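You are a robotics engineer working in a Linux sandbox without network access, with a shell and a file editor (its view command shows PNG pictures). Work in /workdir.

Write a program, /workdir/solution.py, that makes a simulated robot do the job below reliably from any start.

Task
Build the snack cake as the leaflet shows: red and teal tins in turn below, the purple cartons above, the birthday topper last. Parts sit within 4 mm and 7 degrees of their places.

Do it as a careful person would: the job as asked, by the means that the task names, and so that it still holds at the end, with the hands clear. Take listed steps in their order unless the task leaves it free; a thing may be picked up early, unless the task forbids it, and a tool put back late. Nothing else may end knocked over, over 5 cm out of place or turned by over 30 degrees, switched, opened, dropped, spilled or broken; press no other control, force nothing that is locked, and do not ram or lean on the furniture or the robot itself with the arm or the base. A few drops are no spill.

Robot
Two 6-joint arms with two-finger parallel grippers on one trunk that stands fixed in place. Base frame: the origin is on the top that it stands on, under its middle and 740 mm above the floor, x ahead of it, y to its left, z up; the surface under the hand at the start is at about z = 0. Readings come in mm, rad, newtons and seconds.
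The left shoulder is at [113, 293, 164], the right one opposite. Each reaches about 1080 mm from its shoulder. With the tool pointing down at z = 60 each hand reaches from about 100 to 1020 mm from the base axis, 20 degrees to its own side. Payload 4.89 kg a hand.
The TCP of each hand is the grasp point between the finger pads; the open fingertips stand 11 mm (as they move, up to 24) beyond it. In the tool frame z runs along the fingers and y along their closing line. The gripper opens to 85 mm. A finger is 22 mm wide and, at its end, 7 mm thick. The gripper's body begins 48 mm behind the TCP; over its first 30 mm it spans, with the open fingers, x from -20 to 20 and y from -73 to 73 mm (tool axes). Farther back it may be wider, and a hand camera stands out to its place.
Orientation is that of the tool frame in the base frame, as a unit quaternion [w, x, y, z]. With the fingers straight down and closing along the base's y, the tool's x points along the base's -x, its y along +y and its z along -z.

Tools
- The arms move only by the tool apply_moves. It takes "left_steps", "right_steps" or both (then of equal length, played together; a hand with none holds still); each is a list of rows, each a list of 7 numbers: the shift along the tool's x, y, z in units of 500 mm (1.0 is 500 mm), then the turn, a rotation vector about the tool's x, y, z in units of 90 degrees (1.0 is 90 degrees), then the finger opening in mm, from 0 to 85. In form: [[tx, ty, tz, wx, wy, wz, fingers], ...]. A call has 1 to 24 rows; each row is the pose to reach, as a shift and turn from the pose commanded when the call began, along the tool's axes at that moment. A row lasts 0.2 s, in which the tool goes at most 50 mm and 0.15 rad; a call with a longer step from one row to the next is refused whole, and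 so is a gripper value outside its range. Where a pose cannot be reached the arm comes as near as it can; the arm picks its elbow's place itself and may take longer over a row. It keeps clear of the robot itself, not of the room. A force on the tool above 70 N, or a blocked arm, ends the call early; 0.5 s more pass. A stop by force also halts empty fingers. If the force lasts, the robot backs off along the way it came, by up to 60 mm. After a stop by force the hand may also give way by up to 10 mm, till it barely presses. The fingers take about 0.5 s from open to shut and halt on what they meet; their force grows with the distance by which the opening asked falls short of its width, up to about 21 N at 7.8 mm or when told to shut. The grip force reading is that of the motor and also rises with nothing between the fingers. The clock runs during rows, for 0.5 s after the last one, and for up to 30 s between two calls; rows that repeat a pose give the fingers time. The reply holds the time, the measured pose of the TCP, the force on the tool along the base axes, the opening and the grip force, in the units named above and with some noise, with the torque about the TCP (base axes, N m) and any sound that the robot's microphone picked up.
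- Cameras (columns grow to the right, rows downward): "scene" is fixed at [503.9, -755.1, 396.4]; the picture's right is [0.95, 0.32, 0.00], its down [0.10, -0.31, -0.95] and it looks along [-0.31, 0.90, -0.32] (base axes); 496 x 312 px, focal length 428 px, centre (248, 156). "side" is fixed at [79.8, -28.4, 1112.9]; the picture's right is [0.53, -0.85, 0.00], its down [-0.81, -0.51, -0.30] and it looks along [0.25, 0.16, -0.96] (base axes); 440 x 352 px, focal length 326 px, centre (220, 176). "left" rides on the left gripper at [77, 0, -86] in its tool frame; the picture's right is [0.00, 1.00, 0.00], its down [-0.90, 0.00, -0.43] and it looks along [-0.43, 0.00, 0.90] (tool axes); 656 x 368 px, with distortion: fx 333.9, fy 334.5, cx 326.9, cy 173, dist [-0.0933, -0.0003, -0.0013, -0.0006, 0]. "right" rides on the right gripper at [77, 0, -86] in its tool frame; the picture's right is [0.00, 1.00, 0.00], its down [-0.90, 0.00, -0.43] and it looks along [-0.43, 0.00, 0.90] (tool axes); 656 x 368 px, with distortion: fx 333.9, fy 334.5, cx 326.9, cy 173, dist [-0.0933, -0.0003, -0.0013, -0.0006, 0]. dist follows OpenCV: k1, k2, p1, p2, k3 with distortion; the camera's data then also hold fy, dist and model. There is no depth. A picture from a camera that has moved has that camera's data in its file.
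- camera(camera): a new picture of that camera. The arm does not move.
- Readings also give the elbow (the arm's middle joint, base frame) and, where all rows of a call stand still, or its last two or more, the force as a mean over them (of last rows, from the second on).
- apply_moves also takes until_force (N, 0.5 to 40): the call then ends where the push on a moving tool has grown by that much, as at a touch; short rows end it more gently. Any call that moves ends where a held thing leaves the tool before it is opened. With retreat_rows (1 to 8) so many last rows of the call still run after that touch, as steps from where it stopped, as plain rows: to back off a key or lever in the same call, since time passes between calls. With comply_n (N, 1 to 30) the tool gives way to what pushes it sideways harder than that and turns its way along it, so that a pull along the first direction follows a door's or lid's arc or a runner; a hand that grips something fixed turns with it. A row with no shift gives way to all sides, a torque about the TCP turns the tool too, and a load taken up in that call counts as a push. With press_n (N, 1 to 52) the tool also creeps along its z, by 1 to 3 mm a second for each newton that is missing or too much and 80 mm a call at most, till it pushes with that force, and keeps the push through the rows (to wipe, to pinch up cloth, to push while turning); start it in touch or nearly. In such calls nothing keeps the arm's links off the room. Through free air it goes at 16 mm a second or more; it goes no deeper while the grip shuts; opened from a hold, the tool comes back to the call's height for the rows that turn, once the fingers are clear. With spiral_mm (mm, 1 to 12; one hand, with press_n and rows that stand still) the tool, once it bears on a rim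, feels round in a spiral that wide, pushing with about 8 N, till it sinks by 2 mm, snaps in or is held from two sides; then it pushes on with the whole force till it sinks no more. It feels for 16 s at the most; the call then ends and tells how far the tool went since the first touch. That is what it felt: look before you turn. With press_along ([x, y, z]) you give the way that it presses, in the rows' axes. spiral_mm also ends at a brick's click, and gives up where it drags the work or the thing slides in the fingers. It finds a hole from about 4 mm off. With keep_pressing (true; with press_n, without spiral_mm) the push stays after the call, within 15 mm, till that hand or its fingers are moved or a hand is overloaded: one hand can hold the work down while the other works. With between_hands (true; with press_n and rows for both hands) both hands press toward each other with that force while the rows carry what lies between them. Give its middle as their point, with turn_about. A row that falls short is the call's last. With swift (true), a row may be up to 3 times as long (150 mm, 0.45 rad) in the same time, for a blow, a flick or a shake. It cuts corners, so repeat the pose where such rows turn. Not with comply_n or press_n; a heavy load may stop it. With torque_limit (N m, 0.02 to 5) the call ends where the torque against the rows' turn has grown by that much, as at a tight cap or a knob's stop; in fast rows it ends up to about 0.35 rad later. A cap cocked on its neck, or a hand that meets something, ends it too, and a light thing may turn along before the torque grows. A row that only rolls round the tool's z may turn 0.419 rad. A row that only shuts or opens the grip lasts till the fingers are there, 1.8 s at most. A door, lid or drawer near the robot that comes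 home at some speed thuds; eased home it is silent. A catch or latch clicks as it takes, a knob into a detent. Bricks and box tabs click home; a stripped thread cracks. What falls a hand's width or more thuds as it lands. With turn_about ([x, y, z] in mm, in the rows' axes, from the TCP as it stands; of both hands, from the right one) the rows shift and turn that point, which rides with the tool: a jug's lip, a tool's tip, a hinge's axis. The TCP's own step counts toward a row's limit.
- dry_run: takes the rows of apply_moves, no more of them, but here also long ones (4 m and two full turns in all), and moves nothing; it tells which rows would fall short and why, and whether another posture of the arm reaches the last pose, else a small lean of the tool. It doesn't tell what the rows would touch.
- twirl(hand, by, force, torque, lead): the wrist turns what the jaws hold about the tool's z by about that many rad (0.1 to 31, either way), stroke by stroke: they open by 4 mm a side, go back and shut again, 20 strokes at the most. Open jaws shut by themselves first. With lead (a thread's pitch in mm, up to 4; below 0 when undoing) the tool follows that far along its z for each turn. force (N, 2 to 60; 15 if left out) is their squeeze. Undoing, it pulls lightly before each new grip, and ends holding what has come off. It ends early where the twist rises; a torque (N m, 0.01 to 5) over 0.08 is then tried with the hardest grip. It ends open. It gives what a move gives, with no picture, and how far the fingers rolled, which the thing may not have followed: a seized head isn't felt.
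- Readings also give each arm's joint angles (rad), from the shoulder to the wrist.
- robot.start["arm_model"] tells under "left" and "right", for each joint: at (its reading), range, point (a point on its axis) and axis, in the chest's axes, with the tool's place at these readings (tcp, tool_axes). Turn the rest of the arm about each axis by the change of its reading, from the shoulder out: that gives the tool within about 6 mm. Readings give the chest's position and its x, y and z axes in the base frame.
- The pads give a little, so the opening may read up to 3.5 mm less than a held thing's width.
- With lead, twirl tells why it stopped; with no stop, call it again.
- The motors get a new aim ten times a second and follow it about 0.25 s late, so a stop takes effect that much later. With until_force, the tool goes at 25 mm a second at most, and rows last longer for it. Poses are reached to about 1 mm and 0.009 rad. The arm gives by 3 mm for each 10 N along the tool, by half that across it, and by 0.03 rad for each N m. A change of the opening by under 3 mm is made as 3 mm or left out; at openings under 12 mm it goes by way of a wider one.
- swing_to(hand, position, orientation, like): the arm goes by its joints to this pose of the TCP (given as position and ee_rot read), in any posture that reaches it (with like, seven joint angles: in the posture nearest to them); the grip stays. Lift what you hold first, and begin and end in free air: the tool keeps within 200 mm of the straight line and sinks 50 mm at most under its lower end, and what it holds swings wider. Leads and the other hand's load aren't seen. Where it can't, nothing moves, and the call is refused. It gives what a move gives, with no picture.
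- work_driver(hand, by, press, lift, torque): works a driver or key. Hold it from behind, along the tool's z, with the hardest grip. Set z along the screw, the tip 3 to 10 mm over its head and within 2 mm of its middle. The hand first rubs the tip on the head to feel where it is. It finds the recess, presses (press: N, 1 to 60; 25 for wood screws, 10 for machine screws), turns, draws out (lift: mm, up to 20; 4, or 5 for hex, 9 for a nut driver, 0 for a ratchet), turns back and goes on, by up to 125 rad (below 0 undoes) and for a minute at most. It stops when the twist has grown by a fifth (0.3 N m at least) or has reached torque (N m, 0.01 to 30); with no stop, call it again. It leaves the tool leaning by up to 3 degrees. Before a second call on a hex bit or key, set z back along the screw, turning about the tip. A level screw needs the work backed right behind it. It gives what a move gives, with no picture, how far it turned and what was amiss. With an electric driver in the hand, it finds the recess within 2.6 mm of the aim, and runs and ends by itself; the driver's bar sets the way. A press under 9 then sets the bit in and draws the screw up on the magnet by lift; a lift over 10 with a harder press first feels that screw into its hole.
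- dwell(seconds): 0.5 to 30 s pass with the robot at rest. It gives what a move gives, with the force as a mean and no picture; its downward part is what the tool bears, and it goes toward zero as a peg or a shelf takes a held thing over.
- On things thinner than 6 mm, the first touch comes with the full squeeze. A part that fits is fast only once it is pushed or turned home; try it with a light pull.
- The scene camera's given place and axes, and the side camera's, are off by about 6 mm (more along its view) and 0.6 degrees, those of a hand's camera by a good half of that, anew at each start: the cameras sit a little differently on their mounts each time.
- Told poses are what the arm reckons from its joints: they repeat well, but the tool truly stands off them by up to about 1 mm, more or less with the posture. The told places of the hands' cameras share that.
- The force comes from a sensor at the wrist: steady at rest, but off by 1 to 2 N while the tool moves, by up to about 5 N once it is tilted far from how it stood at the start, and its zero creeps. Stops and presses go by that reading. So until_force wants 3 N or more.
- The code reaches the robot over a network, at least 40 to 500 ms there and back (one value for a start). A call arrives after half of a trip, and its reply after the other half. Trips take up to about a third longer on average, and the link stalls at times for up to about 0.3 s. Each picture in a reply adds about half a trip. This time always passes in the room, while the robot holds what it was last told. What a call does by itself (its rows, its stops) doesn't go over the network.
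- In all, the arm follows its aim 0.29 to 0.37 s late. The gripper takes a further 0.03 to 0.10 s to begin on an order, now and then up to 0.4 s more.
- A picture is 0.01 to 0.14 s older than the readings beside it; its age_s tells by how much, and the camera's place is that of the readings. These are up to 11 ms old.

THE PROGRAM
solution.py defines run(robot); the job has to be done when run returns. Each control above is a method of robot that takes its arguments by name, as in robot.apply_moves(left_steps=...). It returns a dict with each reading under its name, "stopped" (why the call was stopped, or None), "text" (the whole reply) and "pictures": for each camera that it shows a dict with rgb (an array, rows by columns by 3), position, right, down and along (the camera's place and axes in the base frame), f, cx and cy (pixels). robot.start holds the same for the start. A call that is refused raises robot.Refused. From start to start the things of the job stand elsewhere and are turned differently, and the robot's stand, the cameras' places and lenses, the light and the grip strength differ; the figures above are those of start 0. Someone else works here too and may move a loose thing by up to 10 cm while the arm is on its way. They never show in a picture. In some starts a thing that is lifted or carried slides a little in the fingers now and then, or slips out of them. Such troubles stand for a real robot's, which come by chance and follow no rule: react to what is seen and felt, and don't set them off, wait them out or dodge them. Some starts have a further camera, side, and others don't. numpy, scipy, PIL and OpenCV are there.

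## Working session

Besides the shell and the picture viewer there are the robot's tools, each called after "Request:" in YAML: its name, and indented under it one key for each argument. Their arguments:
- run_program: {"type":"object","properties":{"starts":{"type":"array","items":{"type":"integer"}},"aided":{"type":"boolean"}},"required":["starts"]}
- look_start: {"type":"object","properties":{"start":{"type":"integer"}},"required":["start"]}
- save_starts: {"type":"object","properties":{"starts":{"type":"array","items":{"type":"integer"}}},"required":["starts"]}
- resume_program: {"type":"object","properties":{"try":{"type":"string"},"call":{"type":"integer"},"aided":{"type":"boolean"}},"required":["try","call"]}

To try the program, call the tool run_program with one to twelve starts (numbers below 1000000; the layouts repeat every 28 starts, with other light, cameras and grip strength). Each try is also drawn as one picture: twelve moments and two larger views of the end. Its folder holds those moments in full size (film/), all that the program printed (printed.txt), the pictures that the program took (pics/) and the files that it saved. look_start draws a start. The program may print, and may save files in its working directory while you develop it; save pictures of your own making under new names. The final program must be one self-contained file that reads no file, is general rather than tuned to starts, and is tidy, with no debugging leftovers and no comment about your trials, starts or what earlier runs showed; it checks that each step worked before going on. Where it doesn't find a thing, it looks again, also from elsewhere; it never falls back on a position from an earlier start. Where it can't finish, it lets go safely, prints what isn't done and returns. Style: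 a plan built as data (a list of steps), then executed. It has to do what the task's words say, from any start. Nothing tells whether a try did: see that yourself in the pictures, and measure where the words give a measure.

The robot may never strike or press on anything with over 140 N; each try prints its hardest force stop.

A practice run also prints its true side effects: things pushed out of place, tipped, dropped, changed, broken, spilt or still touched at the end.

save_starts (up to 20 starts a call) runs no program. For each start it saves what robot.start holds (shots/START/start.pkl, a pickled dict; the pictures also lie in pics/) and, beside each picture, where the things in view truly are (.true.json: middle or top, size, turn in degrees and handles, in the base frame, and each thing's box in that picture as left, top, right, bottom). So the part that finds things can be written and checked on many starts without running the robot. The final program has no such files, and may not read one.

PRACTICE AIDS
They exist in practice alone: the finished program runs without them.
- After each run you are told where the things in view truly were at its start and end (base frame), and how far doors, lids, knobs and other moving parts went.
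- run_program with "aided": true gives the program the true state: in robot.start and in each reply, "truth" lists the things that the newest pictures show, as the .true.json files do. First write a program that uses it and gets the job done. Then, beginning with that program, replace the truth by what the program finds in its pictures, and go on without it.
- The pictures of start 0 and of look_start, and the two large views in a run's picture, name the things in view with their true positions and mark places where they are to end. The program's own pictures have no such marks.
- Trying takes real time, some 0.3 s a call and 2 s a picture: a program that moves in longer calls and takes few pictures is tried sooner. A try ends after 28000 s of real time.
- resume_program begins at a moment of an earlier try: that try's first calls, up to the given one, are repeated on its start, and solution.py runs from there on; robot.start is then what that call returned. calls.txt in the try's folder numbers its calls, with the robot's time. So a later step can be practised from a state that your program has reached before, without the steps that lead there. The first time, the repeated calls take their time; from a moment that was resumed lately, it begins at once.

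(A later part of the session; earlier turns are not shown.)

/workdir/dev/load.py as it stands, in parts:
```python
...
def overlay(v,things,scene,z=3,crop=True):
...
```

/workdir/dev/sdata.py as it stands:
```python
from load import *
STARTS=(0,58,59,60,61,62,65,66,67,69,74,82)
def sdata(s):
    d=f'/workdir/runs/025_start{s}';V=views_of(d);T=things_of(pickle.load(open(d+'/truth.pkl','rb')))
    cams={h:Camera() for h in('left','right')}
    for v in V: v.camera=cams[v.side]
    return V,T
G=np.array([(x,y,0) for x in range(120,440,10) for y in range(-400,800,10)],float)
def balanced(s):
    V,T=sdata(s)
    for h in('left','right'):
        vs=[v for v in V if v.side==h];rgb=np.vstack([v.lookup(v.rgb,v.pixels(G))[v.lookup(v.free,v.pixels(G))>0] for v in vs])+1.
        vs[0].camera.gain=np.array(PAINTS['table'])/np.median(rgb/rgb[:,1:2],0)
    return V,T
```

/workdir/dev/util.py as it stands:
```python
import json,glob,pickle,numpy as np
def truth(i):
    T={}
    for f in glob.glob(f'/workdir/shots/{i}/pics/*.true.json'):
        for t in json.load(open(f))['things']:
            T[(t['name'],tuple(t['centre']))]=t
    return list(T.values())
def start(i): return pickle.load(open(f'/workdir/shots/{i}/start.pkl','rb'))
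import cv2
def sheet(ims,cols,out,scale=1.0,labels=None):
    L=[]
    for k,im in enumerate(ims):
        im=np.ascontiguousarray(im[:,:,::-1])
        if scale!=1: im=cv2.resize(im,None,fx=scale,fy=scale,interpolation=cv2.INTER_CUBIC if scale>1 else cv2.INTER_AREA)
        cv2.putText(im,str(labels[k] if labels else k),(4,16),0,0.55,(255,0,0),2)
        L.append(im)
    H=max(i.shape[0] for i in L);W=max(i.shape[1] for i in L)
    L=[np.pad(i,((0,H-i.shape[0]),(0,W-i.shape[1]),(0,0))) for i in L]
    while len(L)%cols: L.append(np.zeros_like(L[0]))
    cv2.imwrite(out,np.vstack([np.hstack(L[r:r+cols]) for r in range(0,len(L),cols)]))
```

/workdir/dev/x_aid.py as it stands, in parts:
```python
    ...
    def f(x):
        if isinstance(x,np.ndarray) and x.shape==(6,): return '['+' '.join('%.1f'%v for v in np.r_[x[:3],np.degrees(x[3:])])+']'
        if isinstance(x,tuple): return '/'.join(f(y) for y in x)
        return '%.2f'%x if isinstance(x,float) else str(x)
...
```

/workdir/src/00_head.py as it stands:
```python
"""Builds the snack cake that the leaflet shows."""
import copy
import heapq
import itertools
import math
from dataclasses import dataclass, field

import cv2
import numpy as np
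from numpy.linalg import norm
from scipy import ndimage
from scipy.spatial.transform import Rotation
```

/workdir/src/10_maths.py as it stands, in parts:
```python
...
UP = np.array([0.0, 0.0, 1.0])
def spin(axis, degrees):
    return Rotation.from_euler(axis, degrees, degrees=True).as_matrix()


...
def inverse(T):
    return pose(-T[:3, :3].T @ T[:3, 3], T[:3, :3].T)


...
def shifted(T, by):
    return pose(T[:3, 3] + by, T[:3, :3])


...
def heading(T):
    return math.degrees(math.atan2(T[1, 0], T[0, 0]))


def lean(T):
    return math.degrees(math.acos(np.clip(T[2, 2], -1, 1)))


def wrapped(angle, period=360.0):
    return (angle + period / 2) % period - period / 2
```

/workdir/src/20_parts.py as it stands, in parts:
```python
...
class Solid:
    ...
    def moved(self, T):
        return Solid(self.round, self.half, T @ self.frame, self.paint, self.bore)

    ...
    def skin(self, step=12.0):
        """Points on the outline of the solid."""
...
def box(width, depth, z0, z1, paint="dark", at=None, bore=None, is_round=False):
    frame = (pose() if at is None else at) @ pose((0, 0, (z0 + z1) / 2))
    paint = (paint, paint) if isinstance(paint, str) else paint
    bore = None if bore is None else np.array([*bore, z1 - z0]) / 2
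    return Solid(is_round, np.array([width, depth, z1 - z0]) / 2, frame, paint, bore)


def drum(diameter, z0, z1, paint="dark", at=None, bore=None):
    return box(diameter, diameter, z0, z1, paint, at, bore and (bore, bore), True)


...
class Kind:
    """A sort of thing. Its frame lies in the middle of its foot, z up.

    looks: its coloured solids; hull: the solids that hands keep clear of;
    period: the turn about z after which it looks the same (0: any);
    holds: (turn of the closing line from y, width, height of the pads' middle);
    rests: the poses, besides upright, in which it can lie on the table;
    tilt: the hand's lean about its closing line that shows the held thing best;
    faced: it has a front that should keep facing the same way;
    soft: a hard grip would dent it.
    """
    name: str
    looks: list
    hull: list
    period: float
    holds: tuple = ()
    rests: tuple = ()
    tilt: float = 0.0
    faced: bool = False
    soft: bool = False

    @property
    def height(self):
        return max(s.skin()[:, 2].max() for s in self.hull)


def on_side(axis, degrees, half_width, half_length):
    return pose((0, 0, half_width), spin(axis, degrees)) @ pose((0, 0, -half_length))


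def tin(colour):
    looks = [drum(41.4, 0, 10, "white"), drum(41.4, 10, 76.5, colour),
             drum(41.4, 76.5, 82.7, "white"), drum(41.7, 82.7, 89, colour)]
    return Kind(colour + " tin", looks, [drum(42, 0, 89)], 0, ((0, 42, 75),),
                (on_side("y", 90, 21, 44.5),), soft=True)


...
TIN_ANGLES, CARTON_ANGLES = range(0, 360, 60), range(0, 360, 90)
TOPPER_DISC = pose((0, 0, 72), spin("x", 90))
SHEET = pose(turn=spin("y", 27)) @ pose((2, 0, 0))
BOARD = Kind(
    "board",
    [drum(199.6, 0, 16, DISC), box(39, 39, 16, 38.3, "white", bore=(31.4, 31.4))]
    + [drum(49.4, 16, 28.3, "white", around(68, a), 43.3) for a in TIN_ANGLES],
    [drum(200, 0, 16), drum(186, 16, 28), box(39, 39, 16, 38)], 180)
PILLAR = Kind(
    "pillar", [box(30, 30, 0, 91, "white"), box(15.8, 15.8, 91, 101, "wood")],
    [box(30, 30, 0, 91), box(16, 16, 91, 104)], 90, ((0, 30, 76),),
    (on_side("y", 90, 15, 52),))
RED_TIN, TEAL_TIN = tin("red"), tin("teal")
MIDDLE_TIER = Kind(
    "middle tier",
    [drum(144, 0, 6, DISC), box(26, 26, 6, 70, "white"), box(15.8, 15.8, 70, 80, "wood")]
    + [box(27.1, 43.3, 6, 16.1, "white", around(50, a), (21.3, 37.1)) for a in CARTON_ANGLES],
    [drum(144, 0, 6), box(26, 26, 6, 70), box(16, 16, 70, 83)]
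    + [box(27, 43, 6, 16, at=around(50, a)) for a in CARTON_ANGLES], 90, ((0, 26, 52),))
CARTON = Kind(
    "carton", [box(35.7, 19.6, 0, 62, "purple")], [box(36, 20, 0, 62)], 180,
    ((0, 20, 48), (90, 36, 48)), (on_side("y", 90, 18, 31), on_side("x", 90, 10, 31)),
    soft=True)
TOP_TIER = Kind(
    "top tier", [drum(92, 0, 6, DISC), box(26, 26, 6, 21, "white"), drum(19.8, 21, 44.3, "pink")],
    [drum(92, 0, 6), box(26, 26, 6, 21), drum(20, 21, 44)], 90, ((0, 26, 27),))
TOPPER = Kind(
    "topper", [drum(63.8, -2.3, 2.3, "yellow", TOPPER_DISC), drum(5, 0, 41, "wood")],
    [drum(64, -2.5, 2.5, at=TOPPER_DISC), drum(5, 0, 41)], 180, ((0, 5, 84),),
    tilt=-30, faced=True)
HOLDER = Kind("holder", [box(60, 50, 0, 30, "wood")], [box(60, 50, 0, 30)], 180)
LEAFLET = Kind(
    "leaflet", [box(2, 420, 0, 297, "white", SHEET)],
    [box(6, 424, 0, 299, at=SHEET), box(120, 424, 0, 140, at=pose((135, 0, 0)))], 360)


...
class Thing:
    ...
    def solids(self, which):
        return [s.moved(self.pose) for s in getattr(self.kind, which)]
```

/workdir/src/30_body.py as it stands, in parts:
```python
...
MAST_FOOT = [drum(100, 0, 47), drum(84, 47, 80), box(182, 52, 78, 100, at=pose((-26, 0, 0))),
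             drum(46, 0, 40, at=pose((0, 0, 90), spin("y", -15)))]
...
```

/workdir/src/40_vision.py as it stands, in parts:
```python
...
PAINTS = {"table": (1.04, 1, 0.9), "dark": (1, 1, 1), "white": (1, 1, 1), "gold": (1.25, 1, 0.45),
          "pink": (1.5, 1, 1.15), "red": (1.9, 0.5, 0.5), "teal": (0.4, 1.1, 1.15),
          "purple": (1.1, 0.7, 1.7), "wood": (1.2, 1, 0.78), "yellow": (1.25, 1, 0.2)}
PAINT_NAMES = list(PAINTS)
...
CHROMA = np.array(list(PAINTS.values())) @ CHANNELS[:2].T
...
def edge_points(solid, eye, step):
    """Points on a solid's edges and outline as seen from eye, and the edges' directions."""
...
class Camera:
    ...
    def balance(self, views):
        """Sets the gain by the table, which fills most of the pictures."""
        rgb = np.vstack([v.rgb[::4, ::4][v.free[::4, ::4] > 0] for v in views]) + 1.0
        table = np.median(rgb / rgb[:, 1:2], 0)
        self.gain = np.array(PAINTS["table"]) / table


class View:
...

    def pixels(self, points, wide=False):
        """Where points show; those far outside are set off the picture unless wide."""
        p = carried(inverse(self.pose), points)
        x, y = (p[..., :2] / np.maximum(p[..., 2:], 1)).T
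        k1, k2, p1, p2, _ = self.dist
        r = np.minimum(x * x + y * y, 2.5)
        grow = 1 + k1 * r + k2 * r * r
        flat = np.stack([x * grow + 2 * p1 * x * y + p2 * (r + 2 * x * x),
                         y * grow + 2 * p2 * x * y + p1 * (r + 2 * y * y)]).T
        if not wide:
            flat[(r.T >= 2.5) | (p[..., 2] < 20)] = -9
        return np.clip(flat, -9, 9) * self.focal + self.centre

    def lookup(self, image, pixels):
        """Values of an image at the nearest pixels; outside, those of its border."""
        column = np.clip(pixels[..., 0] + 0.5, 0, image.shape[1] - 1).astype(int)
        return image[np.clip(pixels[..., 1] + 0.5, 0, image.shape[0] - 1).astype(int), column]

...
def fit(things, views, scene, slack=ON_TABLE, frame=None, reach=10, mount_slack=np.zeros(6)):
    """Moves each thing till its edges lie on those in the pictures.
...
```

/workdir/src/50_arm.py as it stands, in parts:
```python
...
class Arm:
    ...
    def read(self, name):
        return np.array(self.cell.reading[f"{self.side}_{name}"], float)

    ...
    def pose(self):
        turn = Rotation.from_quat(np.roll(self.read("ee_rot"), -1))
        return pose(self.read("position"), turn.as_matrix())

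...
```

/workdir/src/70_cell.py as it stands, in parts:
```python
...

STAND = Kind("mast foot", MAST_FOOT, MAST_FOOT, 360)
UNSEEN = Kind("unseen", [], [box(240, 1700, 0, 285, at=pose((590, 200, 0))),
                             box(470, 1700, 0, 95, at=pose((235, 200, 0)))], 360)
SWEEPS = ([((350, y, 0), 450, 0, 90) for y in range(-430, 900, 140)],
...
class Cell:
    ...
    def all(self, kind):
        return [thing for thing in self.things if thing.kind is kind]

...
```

View /workdir/dev/o.png

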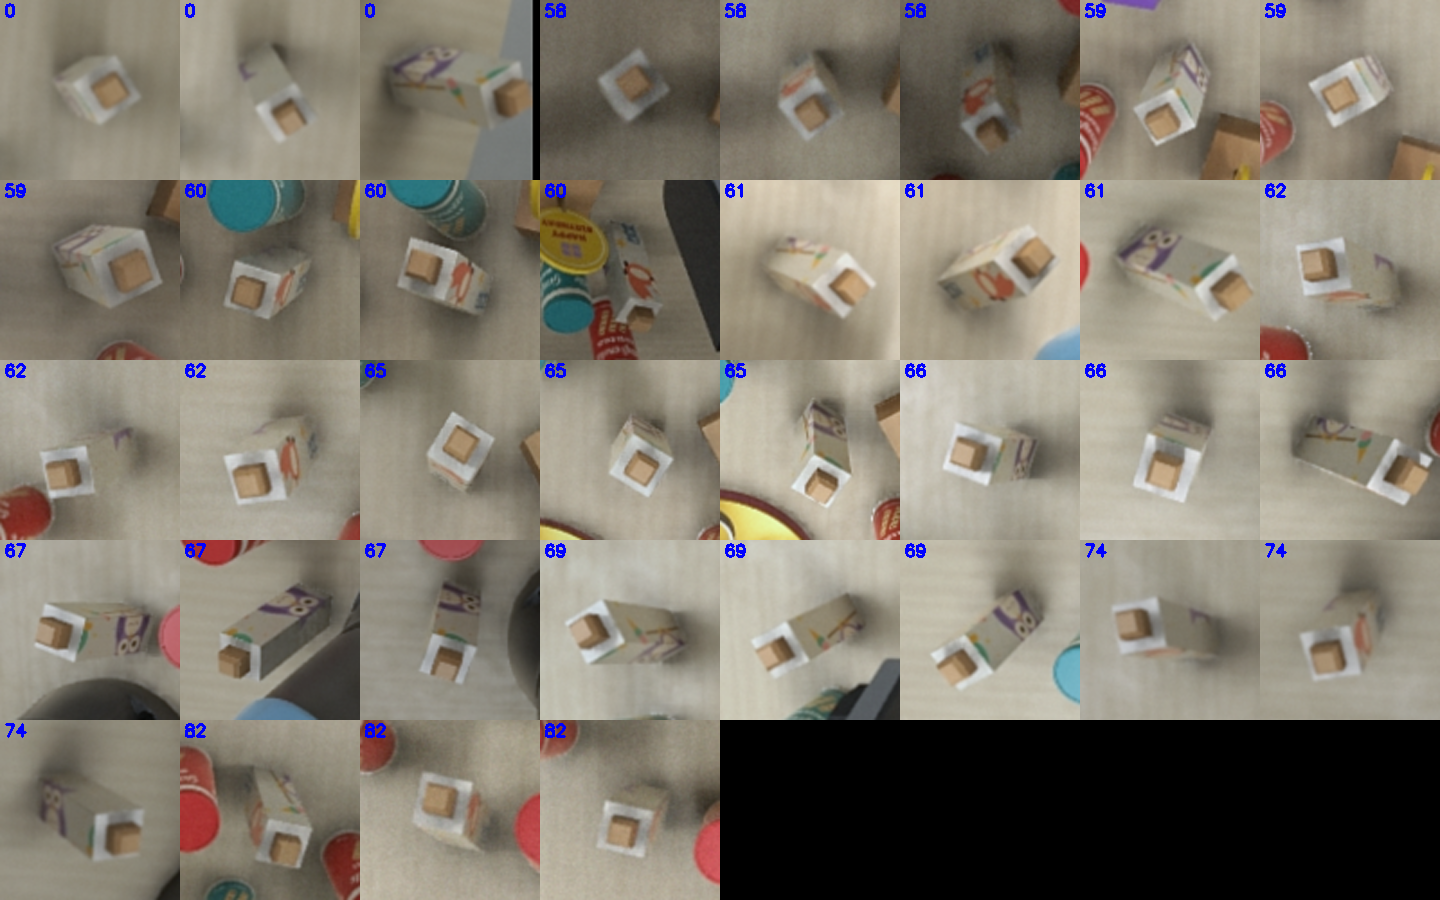

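```bash
cd /workdir; python - <<'E'
s=open('src/20_parts.py').read()
s=s.replace('''    looks: its coloured solids; hull: the solids that hands keep clear of;
''','''    looks: its coloured solids; hull: the solids that hands keep clear of;
    tell: the solid by whose colour it is found;
''').replace('''    hull: list
    period: float
''','''    hull: list
    tell: Solid
    period: float
''')
s=s.replace('''[drum(42, 0, 89)], 0, ((0, 42, 75),),
                (on_side''','''[drum(42, 0, 89)], drum(42, 10, 89, colour), 0,
                ((0, 42, 75),), (on_side''')
s=s.replace("box(39, 39, 16, 38)], 180)","box(39, 39, 16, 38)],\n    drum(200, 12, 16, \"gold\"), 180)")
s=s.replace('''box(16, 16, 91, 104)], 90, ((0, 30, 76),),
    (on_side''','''box(16, 16, 91, 104)], box(16, 16, 91, 103, "wood"), 90,
    ((0, 30, 76),), (on_side''')
s=s.replace("for a in CARTON_ANGLES], 90, ((0, 26, 52),))","for a in CARTON_ANGLES],\n    drum(144, 2, 6, \"gold\"), 90, ((0, 26, 52),))")
s=s.replace('[box(36, 20, 0, 62)], 180,','[box(36, 20, 0, 62)],\n    box(36, 20, 0, 62, "purple"), 180,').replace('''180,
    ((0, 20, 48), (90, 36, 48)), (on_side("y", 90, 18, 31), on_side("x", 90, 10, 31)),
    soft=True)''','''180, ((0, 20, 48), (90, 36, 48)),
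    (on_side("y", 90, 18, 31), on_side("x", 90, 10, 31)), soft=True)''')
s=s.replace("drum(20, 21, 44)], 90, ((0, 26, 27),))","drum(20, 21, 44)], drum(92, 2, 6, \"gold\"), 90,\n    ((0, 26, 27),))")
s=s.replace('''drum(5, 0, 41)], 180, ((0, 5, 84),),
    tilt=-30, faced=True)''','''drum(5, 0, 41)],
    drum(64, -2.5, 2.5, "gold", TOPPER_DISC), 180, ((0, 5, 84),), tilt=-30, faced=True, foot=5)''')
s=s.replace("[box(60, 50, 0, 30)], 180)","[box(60, 50, 0, 30)], None, 180)")
s=s.replace("at=pose((135, 0, 0)))], 360)","at=pose((135, 0, 0)))],\n    box(2, 420, 0, 297, \"white\", SHEET), 360)")
s=s.replace("    soft: bool = False\n","    soft: bool = False\n    foot: float = 0.0\n").replace("    soft: a hard grip would dent it.","    soft: a hard grip would dent it;\n    foot: the height of its frame as it stands ready.")
open('src/20_parts.py','w').write(s)
s=open('src/70_cell.py').read()
s=s.replace("MAST_FOOT, MAST_FOOT, 360","MAST_FOOT, MAST_FOOT, None, 360").replace("(235, 200, 0)))], 360)","(235, 200, 0)))], None, 360)")
open('src/70_cell.py','w').write(s)
E
cat > src/45_find.py <<'E'
# ---------------------------------------------------------------- finding things in pictures

TABLE_FROM, TABLE_TO = (-40, -600), (680, 1020)
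HUES = {"red": (-5, 38, 0.25, 9), "wood": (34, 64, 0.13, 0.5), "gold": (58, 125, 0.2, 9),
        "teal": (-178, -125, 0.2, 9), "purple": (-95, -40, 0.2, 9), "white": (-160, -70, 0.07, 0.3)}


def table_grid(step):
    x, y = np.meshgrid(*(np.arange(a, b, step) for a, b in zip(TABLE_FROM, TABLE_TO)))
    return np.c_[x.ravel(), y.ravel(), np.zeros(x.size)]


def painted(view, paint, others):
    """1 where a view shows the paint, 0 where not, and nan where it can't tell.

    It can't tell where the robot is in the way, or where the paint is one of the others' own.
    """
    channels = cv2.GaussianBlur(view.channels(), (0, 0), 1)
    tint = channels[..., :2] / (channels[..., 2:] + 5) - CHROMA[0].astype(np.float32)
    hue, strength = np.degrees(np.arctan2(tint[..., 1], tint[..., 0])), norm(tint, axis=2)
    low, high, least, most = HUES[paint]
    shown = ((hue > low) & (hue < high) & (strength > least) & (strength < most)).astype(np.float32)
    taken = np.zeros(shown.shape, np.uint8)
    for solid in (solid for thing in others for solid in thing.solids("hull")):
        outline = view.pixels(solid.skin())
        outline = outline[outline[:, 0] > -2000]
        if len(outline):
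            cv2.fillConvexPoly(taken, cv2.convexHull(outline.astype(np.int32)), 1)
    taken = cv2.dilate(taken, np.ones((11, 11), np.uint8))
    shown[(view.free == 0) | (taken * shown > 0)] = np.nan
    return shown


def likeness(kind, poses, clues):
    """For each pose: how well the clues' paint fills the kind's tell and ends at its outline.

    Also returns the share of the tell that each of the clues shows.
    """
    tell = kind.tell
    step = tell.half.max() / 2.5
    inner = np.vstack([replace(tell, half=share * tell.half).skin(step) for share in (0.4, 0.8)])
    wider = replace(tell, half=tell.half + np.minimum(tell.half / 2, 25))
    probes = np.vstack([inner, edge_points(wider, tell.frame[:3, 3], step)[0]])
    points = probes @ poses[:, :3, :3].transpose(0, 2, 1) + poses[:, None, :3, 3]
    values = np.array([view.lookup(clue, view.pixels(points)) for view, clue in clues])
    known, values = ~np.isnan(values), np.nan_to_num(values)
    inside, outside = slice(len(inner)), slice(len(inner), None)
    fill = values[..., inside].sum((0, 2)) / (known[..., inside].sum((0, 2)) + 1)
    spill = (values[..., outside].sum((0, 2)) + 1) / (known[..., outside].sum((0, 2)) + 2)
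    return fill - spill, known.mean(2)


def places(kind, rest, clues):
    """The poses, resting this way, that fit the clues best, each with its clearest view."""
    tell = kind.tell.moved(rest)
    spots = table_grid(np.clip(tell.half.max() / 6, 2.5, 12)) + tell.frame[2, 3] * UP
    near = [ndimage.maximum_filter(np.nan_to_num(clue), int(tell.half.max() / 3) + 1) for _, clue in clues]
    spots = spots[np.any([view.lookup(image * view.free, view.pixels(spots)) > 0
                          for (view, _), image in zip(clues, near)], 0)]
    turns = [0] if tell.round and lean(tell.frame) < 1 else range(0, 180, 15)
    if kind is LEAFLET:
        turns, spots = range(-12, 13, 4), spots[spots[:, 0] > 450]
    if not len(spots):
        return
    turned = np.array([pose(turn=spin("z", a)) @ shifted(rest, -tell.frame[:3, 3]) for a in turns])
    poses = np.tile(turned, (len(spots), 1, 1))
    poses[:, :3, 3] += np.repeat(spots, len(turns), 0)
    batches = [likeness(kind, batch, clues) for batch in np.array_split(poses, len(poses) // 2000 + 1)]
    scores, shares = (np.concatenate(parts, -1) for parts in zip(*batches))
    scores[shares.max(0) < (0.3 if kind is LEAFLET else 0.7)] = 0
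    spots = np.repeat(spots, len(turns), 0)
    for _ in range(3):
        best = scores.argmax()
        if scores[best] < 0.25:
            return
        merit = [share ** 4 / norm(view.eye - spots[best]) for share, (view, _) in zip(shares[:, best], clues)]
        yield poses[best], clues[np.argmax(merit)][0]
        scores[norm(spots - spots[best], axis=1) < tell.half.max()] = 0


def find(kind, views, scene):
    """A thing of this kind that the views show besides those of the scene, if there is one."""
    clues = [(view, painted(view, kind.tell.paint[0], scene)) for view in views]
    found = []
    for rest in (pose(kind.foot * UP), *kind.rests):
        tell = kind.tell.moved(rest)
        hidden = range(0, int(kind.period), 15) if lean(tell.frame) < 1 and kind is not CARTON else ()
        turns = hidden or ((0,) if lean(rest) < 1 else range(0, 360, 15 if kind is PILLAR else 180))
        for place, view in places(kind, rest, clues):
            pivot = pose((place @ kind.tell.frame)[:3, 3])
            for turn in turns:
                thing = Thing(kind, pivot @ pose(turn=spin("z", turn)) @ inverse(pivot) @ place)
                share, count = fit([thing], [view], scene)
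                colour = likeness(kind, thing.pose[None], clues)[0][0]
                found.append((share, count, colour, lean(rest), thing))
    return found
E
sed -i 's/from dataclasses import dataclass, field/from dataclasses import dataclass, field, replace/' src/00_head.py
cd dev; cat > t_find.py <<'E'
from sdata import *
ORDER=[LEAFLET,BOARD,MIDDLE_TIER,TOP_TIER,TOPPER,RED_TIN,TEAL_TIN,CARTON,PILLAR]
for s in map(int,sys.argv[1:]):
    V,T=balanced(s);V=V[:4]+V[4:10];scene=[Thing(STAND,pose())];print('== start',s)
    for kind in ORDER:
        true=[t for t in T if t.kind is kind]
        for n in range({RED_TIN:3,TEAL_TIN:3,CARTON:4}.get(kind,1)+1):
            t0=time.time();F=find(kind,V,scene)
            if not F: print('  ',kind.name,'none');break
            def err(t): return min((norm(t.pose[:3,3]-x.pose[:3,3]),abs(wrapped(heading(t.pose)-heading(x.pose),kind.period or 1))) for x in true)
            F.sort(key=lambda f:-(f[0]*f[1]/(f[1]+10)+f[2]));b=F[0];e=err(b[4]);good=e[0]<12
            rival=next((f for f in F if err(f[4])[0]>12),None)
            print('  ',kind.name,'OK ' if good else 'BAD',f'{b[0]:.2f}/{b[1]} c{b[2]:.2f} l{b[3]:.0f} e{e[0]:.0f}/{e[1]:.0f}',f'rival {rival[0]:.2f}/{rival[1]} c{rival[2]:.2f} l{rival[3]:.0f}' if rival and good else '',f'{time.time()-t0:.1f}s')
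            if not good: break
            scene.append(b[4])
            if kind is TOPPER: scene.append(Thing(HOLDER,shifted(b[4].pose,-5*UP)))
E
timeout 500 python t_find.py 62 0
```

```text
== start 62
   leaflet BAD 0.00/0 c0.89 l0 e15/0  1.3s
   board OK  0.99/518 c0.81 l0 e6/0 rival 0.10/481 c0.87 l0 1.3s
   board BAD 0.10/481 c0.87 l0 e806/46  1.3s
   middle tier OK  0.77/335 c0.61 l0 e5/0 rival 0.07/280 c0.71 l0 0.9s
   middle tier BAD 0.07/280 c0.71 l0 e594/36  0.9s
   top tier OK  1.00/97 c0.87 l0 e4/3 rival 0.19/103 c0.50 l0 0.5s
   top tier BAD 0.19/103 c0.50 l0 e534/43  0.5s
   topper OK  0.74/35 c0.69 l0 e5/0 rival 0.27/56 c0.48 l0 1.9s
   topper BAD 0.27/56 c0.48 l0 e404/65  2.0s
   red tin OK  1.00/50 c0.84 l0 e4/0 rival 0.39/102 c0.67 l90 1.2s
   red tin OK  0.98/83 c0.68 l0 e4/0 rival 0.39/102 c0.67 l90 1.1s
   red tin OK  0.95/83 c0.62 l0 e5/0 rival 0.33/82 c0.72 l90 0.7s
   red tin none
   teal tin OK  0.71/86 c0.71 l0 e6/0 rival 0.37/100 c0.72 l90 1.3s
   teal tin OK  0.66/98 c0.67 l0 e5/0 rival 0.18/102 c0.63 l90 1.0s
   teal tin OK  0.57/96 c0.70 l0 e6/0 rival 0.17/99 c0.63 l90 0.8s
   teal tin none
   carton OK  0.85/60 c0.68 l0 e6/2 rival 0.53/55 c0.40 l90 6.5s
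   carton OK  0.78/55 c0.57 l0 e4/1 rival 0.64/39 c0.33 l90 4.7s
   carton OK  0.55/66 c0.68 l0 e5/15 rival 0.64/39 c0.33 l90 3.9s
   carton OK  0.63/43 c0.62 l0 e4/2 rival 0.64/39 c0.33 l90 2.7s
   carton BAD 0.16/38 c0.24 l90 e219/76  2.2s
   pillar OK  0.94/49 c0.84 l0 e4/1 rival 0.81/16 c0.22 l90 6.2s
   pillar BAD 0.81/16 c0.29 l90 e474/8  4.6s
== start 0
   leaflet BAD 0.00/0 c0.91 l0 e15/1  0.9s
   board OK  0.95/487 c0.74 l0 e3/0 rival 0.08/487 c0.42 l0 1.1s
   board BAD 0.08/487 c0.42 l0 e280/33  0.8s
   middle tier OK  0.66/341 c0.57 l0 e5/0 rival 0.10/293 c0.40 l0 0.6s
   middle tier BAD 0.10/293 c0.40 l0 e285/19  0.4s
   top tier OK  0.98/90 c0.70 l0 e4/2 rival 0.16/82 c0.41 l0 0.5s
   top tier BAD 0.16/82 c0.41 l0 e648/3  0.4s
   topper OK  0.63/59 c0.79 l0 e4/1 rival 0.51/57 c0.50 l0 0.8s
   topper BAD 0.51/57 c0.50 l0 e461/2  0.7s
   red tin OK  0.95/92 c0.73 l0 e2/0 rival 0.40/92 c0.78 l90 1.4s
   red tin OK  1.00/31 c0.80 l0 e3/0 rival 0.13/107 c0.69 l90 1.2s
   red tin OK  0.83/65 c0.70 l0 e4/0 rival 0.16/102 c0.62 l90 0.9s
   red tin none
   teal tin OK  0.64/95 c0.65 l0 e3/0 rival 0.12/107 c0.61 l90 1.3s
   teal tin OK  0.65/54 c0.65 l0 e2/0 rival 0.12/107 c0.61 l90 1.0s
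   teal tin OK  0.38/71 c0.59 l0 e8/0 rival 0.12/102 c0.59 l90 0.7s
   teal tin BAD 0.10/60 c0.03 l0 e819/0  0.6s
   carton OK  0.96/56 c0.65 l0 e6/1 rival 0.73/59 c0.64 l90 4.7s
   carton OK  0.78/55 c0.72 l0 e4/1 rival 0.55/47 c0.72 l90 4.1s
   carton OK  0.67/57 c0.62 l0 e2/2 rival 0.29/42 c0.64 l90 3.6s
   carton OK  0.57/51 c0.69 l0 e4/32 rival 0.29/42 c0.64 l90 2.7s
   carton BAD 0.17/42 c0.22 l90 e526/41  1.7s
   pillar OK  0.90/52 c0.84 l0 e3/0 rival 0.73/22 c0.26 l90 6.4s
   pillar BAD 0.73/22 c0.26 l90 e480/43  5.3s
```

```bash
cd /workdir; python - <<'E'
s=open('src/20_parts.py').read()
s=s.replace('[box(2, 420, 0, 297, "white", SHEET)]','[box(2, 420, 0, 297, "paper", SHEET)]').replace('box(2, 420, 0, 297, "white", SHEET), 360)','box(2, 420, 0, 297, "paper", SHEET), 360)')
s=s.replace('''
    @property
    def height(self):
        return max(s.skin()[:, 2].max() for s in self.hull)
''','')
s+='''

def assembly(parts):
    """The kind of a board with parts on it; these are things in the board's frame."""
    return replace(BOARD, name="cake", period=360,
                   looks=[solid for part in parts for solid in part.solids("looks")],
                   hull=[solid for part in parts for solid in part.solids("hull")])
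'''
open('src/20_parts.py','w').write(s)
s=open('src/40_vision.py').read()
s=s.replace('"yellow": (1.25, 1, 0.2)}','"yellow": (1.25, 1, 0.2),\n          "paper": (0.96, 1, 1.08)}')
s=s.replace('''        """Sets the gain by the table, which fills most of the pictures."""
        rgb = np.vstack([v.rgb[::4, ::4][v.free[::4, ::4] > 0] for v in views]) + 1.0
        table = np.median(rgb / rgb[:, 1:2], 0)
        self.gain = np.array(PAINTS["table"]) / table
''','''        """Sets the gain by the colour of the table between the two arms."""
        spots = np.array([(x, y, 0) for x in range(60, 440, 10) for y in range(-450, 650, 10)])
        rgb = np.vstack([view.lookup(view.rgb, at)[view.lookup(view.free, at) > 0]
                         for view in views for at in [view.pixels(spots)]]) + 1.0
        if len(rgb) > 100:
            self.gain = np.array(PAINTS["table"]) / np.median(rgb / rgb[:, 1:2], 0)
''')
s=s.replace('''    def pixels(self, points, wide=False):''','''    def clarity(self, points):
        """From 0 to 1, how well a small thing at each point would show."""
        rays = self.eye - points
        far = norm(rays, axis=1)
        whole = np.min([self.lookup(self.free, self.pixels(points + by))
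                        for by in ((25, 25, 0), (-25, -25, 0), (25, -25, 90), (-25, 25, 90))], 0)
        return whole * np.minimum(500 * rays[:, 2] / far ** 2, 1)

    def pixels(self, points, wide=False):''')
open('src/40_vision.py','w').write(s)
E
cat > src/45_find.py <<'E'
# ---------------------------------------------------------------- finding things in pictures

TABLE_FROM, TABLE_TO = (-30, -560), (670, 1000)
HUES = {"red": (-5, 38, 0.25, 9), "wood": (34, 64, 0.13, 0.5), "gold": (58, 125, 0.2, 9),
        "teal": (-178, -125, 0.2, 9), "purple": (-95, -40, 0.2, 9), "paper": (-160, -70, 0.07, 0.3)}
CREDIBLE, CONVINCING = 1.0, 1.35


def table_grid(step):
    x, y = np.meshgrid(*(np.arange(a, b, step) for a, b in zip(TABLE_FROM, TABLE_TO)))
    return np.c_[x.ravel(), y.ravel(), np.zeros(x.size)]


def painted(view, kind):
    """1 where a view shows the colour of a kind's tell, 0 where not, nan where the robot is."""
    channels = cv2.GaussianBlur(view.channels(), (0, 0), 1)
    tint = channels[..., :2] / (channels[..., 2:] + 5) - CHROMA[0].astype(np.float32)
    hue, strength = np.degrees(np.arctan2(tint[..., 1], tint[..., 0])), norm(tint, axis=2)
    low, high, least, most = HUES[kind.tell.paint[0]]
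    shown = (hue > low) & (hue < high) & (strength > least) & (strength < most)
    return np.where(view.free > 0, shown, np.float32("nan"))


def covered(view, things):
    """The pixels of a view that the things take up."""
    mask = np.zeros_like(view.free)
    for solid in (solid for thing in things for solid in thing.solids("hull")):
        outline = view.pixels(solid.skin())
        outline = outline[outline[:, 0] > -2000]
        if len(outline):
            cv2.fillConvexPoly(mask, cv2.convexHull(outline.astype(np.int32)), 1)
    return cv2.dilate(mask, np.ones((11, 11), np.uint8)) > 0


def likeness(kind, poses, clues):
    """For each pose: how well the colour in the clues fills the tell and ends at its outline.

    clues maps views to what painted gives. Also returns the share of the tell that each shows.
    """
    tell = kind.tell
    step = tell.half.max() / 2.5
    inner = np.vstack([replace(tell, half=share * tell.half).skin(step) for share in (0.4, 0.8)])
    wider = replace(tell, half=tell.half + np.minimum(tell.half / 2, 25))
    probes = np.vstack([inner, edge_points(wider, tell.frame[:3, 3], step)[0]])
    points = probes @ poses[:, :3, :3].transpose(0, 2, 1) + poses[:, None, :3, 3]
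    values = np.array([view.lookup(clue, view.pixels(points)) for view, clue in clues.items()])
    known, values = ~np.isnan(values), np.nan_to_num(values)
    inside, outside = slice(len(inner)), slice(len(inner), None)
    fill = values[..., inside].sum((0, 2)) / (known[..., inside].sum((0, 2)) + 1)
    spill = (values[..., outside].sum((0, 2)) + 1) / (known[..., outside].sum((0, 2)) + 2)
    return fill - spill, known.mean(2)


def places(kind, rest, clues):
    """The poses, resting this way, whose colours fit best, each with its clearest view."""
    tell, size = kind.tell.moved(rest), kind.tell.half.max()
    spots = table_grid(np.clip(size / 6, 2.5, 12)) + tell.frame[2, 3] * UP
    spots = spots[np.any([view.lookup(ndimage.maximum_filter(clue > 0, int(size / 5) + 1) * view.free,
                                      view.pixels(spots)) for view, clue in clues.items()], 0)]
    turns = [0] if tell.round and lean(tell.frame) < 1 else range(0, 180, 15)
    if kind is LEAFLET:
        turns, spots = range(-12, 13, 4), spots[spots[:, 0] > 450]
    if not len(spots):
        return
    turned = [pose(turn=spin("z", a)) @ shifted(rest, -tell.frame[:3, 3]) for a in turns]
    poses, spots = np.tile(turned, (len(spots), 1, 1)), np.repeat(spots, len(turns), 0)
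    poses[:, :3, 3] += spots
    batches = [likeness(kind, batch, clues) for batch in np.array_split(poses, len(poses) // 2000 + 1)]
    scores, shares = (np.concatenate(parts, -1) for parts in zip(*batches))
    scores[shares.max(0) < (0.3 if kind is LEAFLET else 0.65)] = 0
    for _ in range(3):
        best = scores.argmax()
        if scores[best] < 0.25:
            return
        merits = shares[:, best] ** 4 / norm([view.eye for view in clues] - spots[best], axis=1)
        yield poses[best], list(clues)[merits.argmax()]
        scores[norm(spots - spots[best], axis=1) < size] = 0


def find(kind, views, scene, fallen):
    """A thing of this kind that the views show besides those of the scene, or None.

    With fallen it may also lie on its side.
    """
    clues = {view: painted(view, kind) for view in views}
    for view, clue in clues.items():
        clue[(clue > 0) & covered(view, scene)] = np.nan
    best, merit = None, CREDIBLE
    for rest in (pose(kind.foot * UP), *kind.rests * fallen):
        if lean(rest) > 1:
            turns = (0, 180) if kind.tell.half.max() > 10 else range(0, 360, 15)
        else:
            turns = range(0, kind.period or 1, 15) if kind.tell.round and not kind.faced else (0,)
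        for place, view in places(kind, rest, clues) if merit < CONVINCING else ():
            pivot = pose((place @ kind.tell.frame)[:3, 3])
            for turn in turns:
                thing = Thing(kind, pivot @ pose(turn=spin("z", turn)) @ inverse(pivot) @ place)
                share, count = fit([thing], [view], scene)
                score = share * count / (count + 10) + likeness(kind, thing.pose[None], clues)[0][0]
                if share > 0.35 and score - lean(rest) / 900 > merit:
                    best, merit = thing, score - lean(rest) / 900
    log("find", kind.name, merit)
    return best


def is_gone(thing, view, scene):
    """Whether a view plainly shows that a thing is not where it was."""
    clue = painted(view, thing.kind)
    clue[covered(view, [other for other in scene if other is not thing])] = np.nan
    score, share = likeness(thing.kind, thing.pose[None], {view: clue})
    return share.max() > 0.6 and score[0] < 0.2
E
cd dev; cat > t_find.py <<'E'
from sdata import *
M=[]
def log(*a): M.append(a[-1])
import load;load.log=log
ORDER=[LEAFLET,BOARD,MIDDLE_TIER,TOP_TIER,RED_TIN,TEAL_TIN,TOPPER,CARTON,PILLAR]
for s in map(int,sys.argv[1:]):
    V,T=balanced(s);V=V[:10];scene=[Thing(STAND,pose())];out=[];t0=time.time()
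    for kind in ORDER:
        true=[t for t in T if t.kind is kind];N={RED_TIN:3,TEAL_TIN:3,CARTON:4}.get(kind,1)
        for n in range(N+1):
            t=find(kind,V,scene,n==N)
            if not t:
                if n<N: out.append('MISS '+kind.name)
                break
            e=min((norm(t.pose[:3,3]-x.pose[:3,3]),abs(wrapped(heading(t.pose)-heading(x.pose),kind.period or 1))) for x in true)
            out.append(f"{'EXTRA ' if n==N else 'BAD ' if e[0]>12 or e[1]>10 else ''}{kind.name[:3]} {M[-1]:.2f} {e[0]:.0f}/{e[1]:.0f}")
            if n==N: break
            scene.append(t)
            if kind is TOPPER: scene.append(Thing(HOLDER,shifted(t.pose,-5*UP)))
    gone=[(t.kind.name,k) for t in scene if t.kind in ORDER for k,v in enumerate(V) if is_gone(t,v,scene)]
    print(s,'|'.join(out),f'{time.time()-t0:.0f}s',gone,flush=True)
E
export OMP_NUM_THREADS=1; (timeout 550 python t_find.py 0 58 59 60 61 62 > a.txt 2>&1 & timeout 550 python t_find.py 65 66 67 69 74 82 > b.txt 2>&1; wait); cat a.txt b.txt
```

```text
0 lea 1.70 9/0|boa 1.67 3/0|mid 1.22 4/0|top 1.58 4/3|red 1.58 2/0|red 1.56 3/0|red 1.42 4/0|tea 1.23 3/0|tea 1.18 2/0|MISS teal tin|top 1.33 4/1|car 1.47 6/1|car 1.38 4/1|car 1.20 2/2|BAD car 1.14 4/30|pil 1.60 3/0 16s []
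58 lea 1.68 5/0|boa 1.82 4/0|mid 1.72 4/0|top 1.79 4/0|red 1.35 2/0|red 1.24 0/0|red 1.11 1/0|tea 1.32 2/0|tea 1.23 1/0|tea 1.16 3/0|top 1.43 1/0|car 1.52 4/0|car 1.16 4/4|car 1.15 2/0|car 1.15 3/2|pil 1.67 1/0 15s []
59 lea 1.66 5/0|boa 1.61 7/0|mid 1.70 3/0|top 1.85 3/2|red 1.53 3/0|red 1.52 6/0|red 1.37 4/0|tea 1.40 2/0|tea 1.36 4/0|tea 1.20 7/0|top 1.50 2/0|car 1.49 5/1|car 1.37 3/0|car 1.29 6/2|car 1.18 2/2|pil 1.73 4/0 15s []
60 lea 1.67 5/0|boa 1.77 3/0|mid 1.75 3/1|top 1.79 4/0|red 1.57 7/0|red 1.42 5/0|red 1.42 3/0|tea 1.21 8/0|tea 1.19 5/0|tea 1.12 6/0|top 1.36 5/0|car 1.61 5/1|car 1.43 3/1|car 1.35 4/1|MISS carton|pil 1.66 7/1 14s []
61 lea 1.69 8/0|boa 1.70 3/0|mid 1.12 4/0|MISS top tier|red 1.51 3/0|red 1.48 2/0|red 1.47 1/0|tea 1.16 3/0|MISS teal tin|top 1.48 3/0|car 1.58 4/2|car 1.39 3/1|car 1.35 3/1|car 1.35 3/0|pil 1.62 1/1 12s []
62 lea 1.64 9/0|boa 1.77 6/0|mid 1.36 5/0|top 1.78 4/3|red 1.67 4/0|red 1.56 4/0|red 1.48 5/0|tea 1.36 6/0|tea 1.26 5/0|tea 1.22 6/0|top 1.27 5/0|car 1.40 6/2|car 1.38 4/2|car 1.24 4/2|car 1.12 4/2|pil 1.61 4/1 16s []
65 lea 1.67 7/0|boa 1.54 6/0|mid 1.51 3/0|top 1.75 3/5|red 1.42 9/0|red 1.31 6/0|red 1.27 5/0|tea 1.51 3/0|tea 1.27 5/0|MISS teal tin|top 1.21 4/0|car 1.58 8/2|car 1.28 5/0|car 1.20 9/4|MISS carton|pil 1.53 6/0 19s []
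66 lea 1.62 5/1|boa 1.84 2/0|mid 1.72 5/0|top 1.81 4/0|red 1.50 2/0|red 1.43 2/0|red 1.11 3/0|tea 1.59 4/0|tea 1.37 1/0|tea 1.25 2/0|top 1.47 4/1|car 1.50 5/2|car 1.47 4/4|car 1.29 3/1|car 1.24 4/2|pil 1.54 2/0 15s []
67 lea 1.69 6/1|boa 1.69 2/0|mid 1.69 2/0|top 1.81 4/1|red 1.55 1/0|red 1.38 2/0|red 1.31 2/0|tea 1.64 3/0|tea 1.05 3/0|MISS teal tin|top 1.48 3/0|car 1.35 4/2|car 1.27 3/3|car 1.18 4/1|MISS carton|pil 1.51 6/0 17s []
69 lea 1.47 5/1|boa 1.79 3/1|mid 1.66 3/1|top 1.71 6/1|red 1.48 6/0|red 1.27 3/0|red 1.22 1/0|tea 1.37 5/0|tea 1.16 6/0|tea 1.11 2/0|top 1.34 3/1|car 1.50 2/1|car 1.37 2/1|car 1.27 3/3|MISS carton|pil 1.35 2/0 16s []
74 lea 1.72 3/0|boa 1.83 2/0|mid 1.74 3/0|top 1.77 1/3|red 1.48 2/0|red 1.44 2/0|red 1.32 2/0|tea 1.14 3/0|tea 1.08 3/0|tea 1.03 2/0|top 1.40 3/1|car 1.56 1/0|car 1.53 2/4|car 1.28 1/2|car 1.12 3/2|pil 1.57 0/1 16s []
82 lea 1.71 9/1|boa 1.63 3/0|mid 1.54 2/0|top 1.77 2/0|red 1.33 4/0|red 1.28 3/0|red 1.21 3/0|tea 1.32 3/0|tea 1.29 4/0|MISS teal tin|top 1.45 4/0|car 1.46 3/1|car 1.28 4/1|car 1.27 6/1|car 1.23 4/2|pil 1.53 4/1 16s []
```

```bash
cd /workdir/dev; cat > t_miss.py <<'E'
from sdata import *
import load;load.log=lambda *a:0
ims=[];lab=[]
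for s,kind in((0,TEAL_TIN),(60,CARTON),(61,TEAL_TIN),(61,TOP_TIER),(65,TEAL_TIN),(65,CARTON),(67,TEAL_TIN),(67,CARTON),(69,CARTON),(82,TEAL_TIN)):
    V,T=balanced(s);V=V[:10];scene=[t for t in T if t.kind is not kind];true=[t for t in T if t.kind is kind];F=[]
    while t:=find(kind,V,scene+F,False): F.append(t)
    for x in true:
        if all(norm(x.pose[:3,3]-t.pose[:3,3])>12 for t in F):
            cl=[v.clarity(x.pose[None,:3,3])[0] for v in V];sc,sh=likeness(kind,x.pose[None],{v:painted(v,kind) for v in V});k=sh[:,0].argmax();v=V[k]
            y=Thing(kind,x.pose);r=fit([y],[v],scene)
            print(s,kind.name,x.pose[:2,3],'clar',round(max(cl),2),'like',sc,sh.max().round(2),r)
            im=overlay(v,[y],scene,3);ims.append(im[:260,:260]);lab.append(s)
sheet(ims,5,'o.png',1,lab)
E
timeout 500 python t_miss.py
```

```text
0 teal tin [339. 477.] clar 1.0 like [0.67] 1.0 (0.5454545454545454, 66)
60 carton [171.  73.] clar 0.95 like [0.56] 1.0 (0.813953488372093, 43)
61 teal tin [391. 447.] clar 1.0 like [0.66] 1.0 (0.8095238095238095, 84)
61 teal tin [284. 247.] clar 1.0 like [0.73] 1.0 (0.8352941176470589, 85)
61 top tier [ 371. -412.] clar 1.0 like [0.06] 1.0 (0.25842696629213485, 89)
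65 teal tin [279. 677.] clar 1.0 like [0.65] 1.0 (0.40625, 64)
65 carton [418. 432.] clar 1.0 like [0.64] 1.0 (0.3548387096774194, 31)
67 teal tin [174. 816.] clar 0.96 like [0.57] 1.0 (0.3978494623655914, 93)
67 carton [270.  57.] clar 1.0 like [0.63] 1.0 (0.6296296296296297, 54)
69 carton [300.  76.] clar 1.0 like [0.66] 1.0 (0.7777777777777778, 54)
82 teal tin [302. 302.] clar 1.0 like [0.66] 1.0 (0.4225352112676056, 71)
```

View /workdir/dev/o.png

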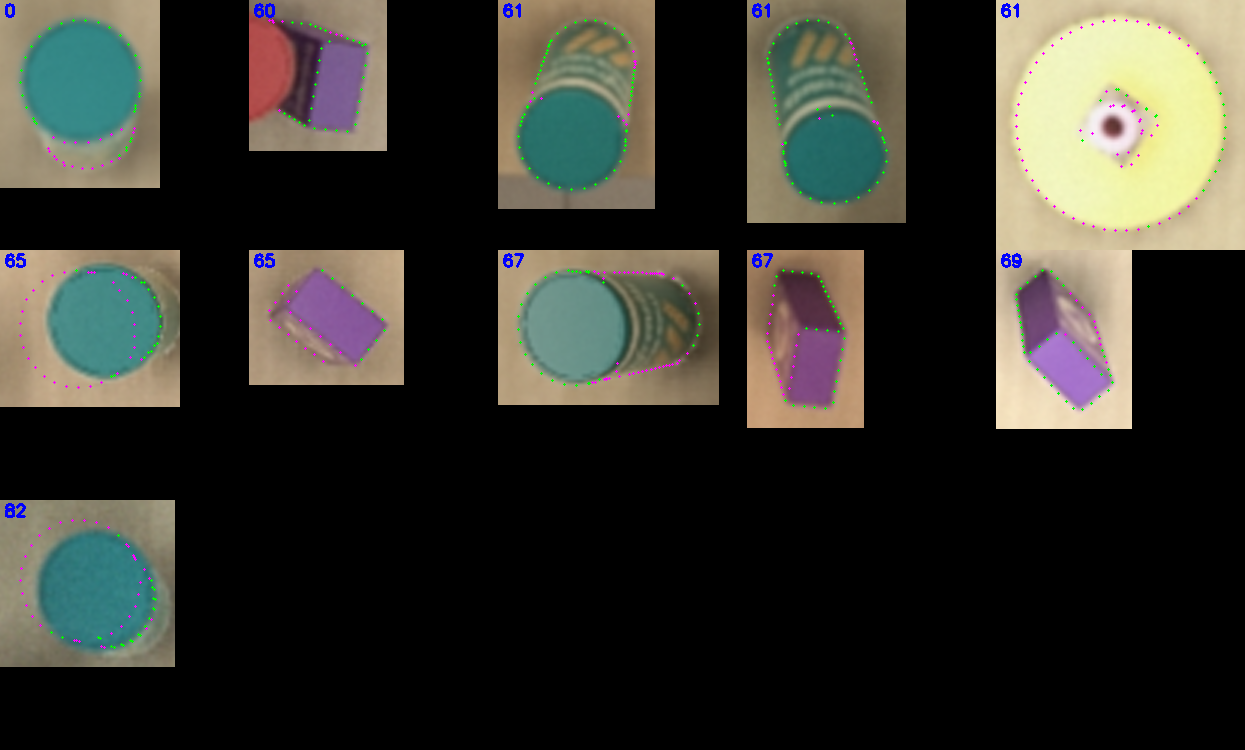

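```bash
cd /workdir/dev; python - <<'E'
from sdata import *
G2=np.array([(x,y,0) for x in range(20,660,10) for y in range(-450,800,10)],float)
for s in (67,69,61,82,0):
    V,T=balanced(s);out=[]
    for v in V[:14]:
        px=v.pixels(G2);ok=(v.lookup(v.free,px)>0)&~v.lookup(covered(v,T),px);ch=v.lookup(cv2.GaussianBlur(v.channels(),(0,0),2),px[ok]);c=ch[:,:2]/ch[:,2:]-CHROMA[0]
        m=np.median(c,0);out.append(f"{v.side[0]}{m[0]*100:.0f},{m[1]*100:.0f}({np.percentile(norm(c-m,axis=1),95)*100:.0f})b{np.median(ch[:,2]):.0f}")
    print(s,*out)
V,T=balanced(67);sheet([v.rgb for v in V[3:9]],3,'o.png',0.7)
E
```

```text
67 r-0,0(64)b153 r0,0(62)b151 r0,0(3)b152 r0,1(4)b141 l-0,-1(4)b158 l-0,-1(5)b155 l-0,-0(5)b146 l-0,-0(5)b150 l0,0(5)b145 l0,0(5)b149 r-0,0(63)b139 r0,2(55)b141 l-0,0(5)b149 l-0,-1(5)b143
69 r0,1(62)b194 r-0,0(61)b206 r-0,0(9)b204 r0,0(4)b195 l-0,0(4)b177 l-0,0(4)b166 l-0,-0(6)b181 l-0,-0(5)b158 l-0,-0(5)b168 l-0,-0(5)b179 r-0,-1(62)b179 r1,1(57)b199 l-0,0(7)b169 l-1,-1(5)b179
61 r-0,-0(6)b183 r-0,-1(4)b183 r0,0(4)b168 r0,1(5)b154 l3,4(5)b168 l3,4(17)b142 l-1,-2(11)b132 l-3,-8(19)b120 l-4,-10(12)b126 l-4,-9(9)b116 r-0,-0(8)b169 r-0,-0(6)b179 l2,2(15)b165 l-5,-11(18)b146
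82 r-1,-1(8)b182 r-1,-1(4)b185 r-0,-1(4)b185 r-0,-0(7)b167 l0,0(5)b176 l1,2(6)b155 l1,1(17)b181 l-4,-5(11)b154 l-5,-10(15)b157 l-6,-13(9)b163 r-1,-1(9)b185 r-0,-0(6)b204 l0,0(16)b170 l-6,-14(18)b166
0 r-0,-0(5)b174 r-0,-0(4)b182 r-0,-0(4)b165 r0,-0(6)b162 l0,0(4)b166 l1,1(6)b163 l1,1(5)b162 l0,1(17)b138 l-3,-4(13)b143 l-4,-8(13)b134 r-0,-0(8)b159 r-0,-0(6)b182 l-0,-0(15)b163 l-2,-4(12)b146
```

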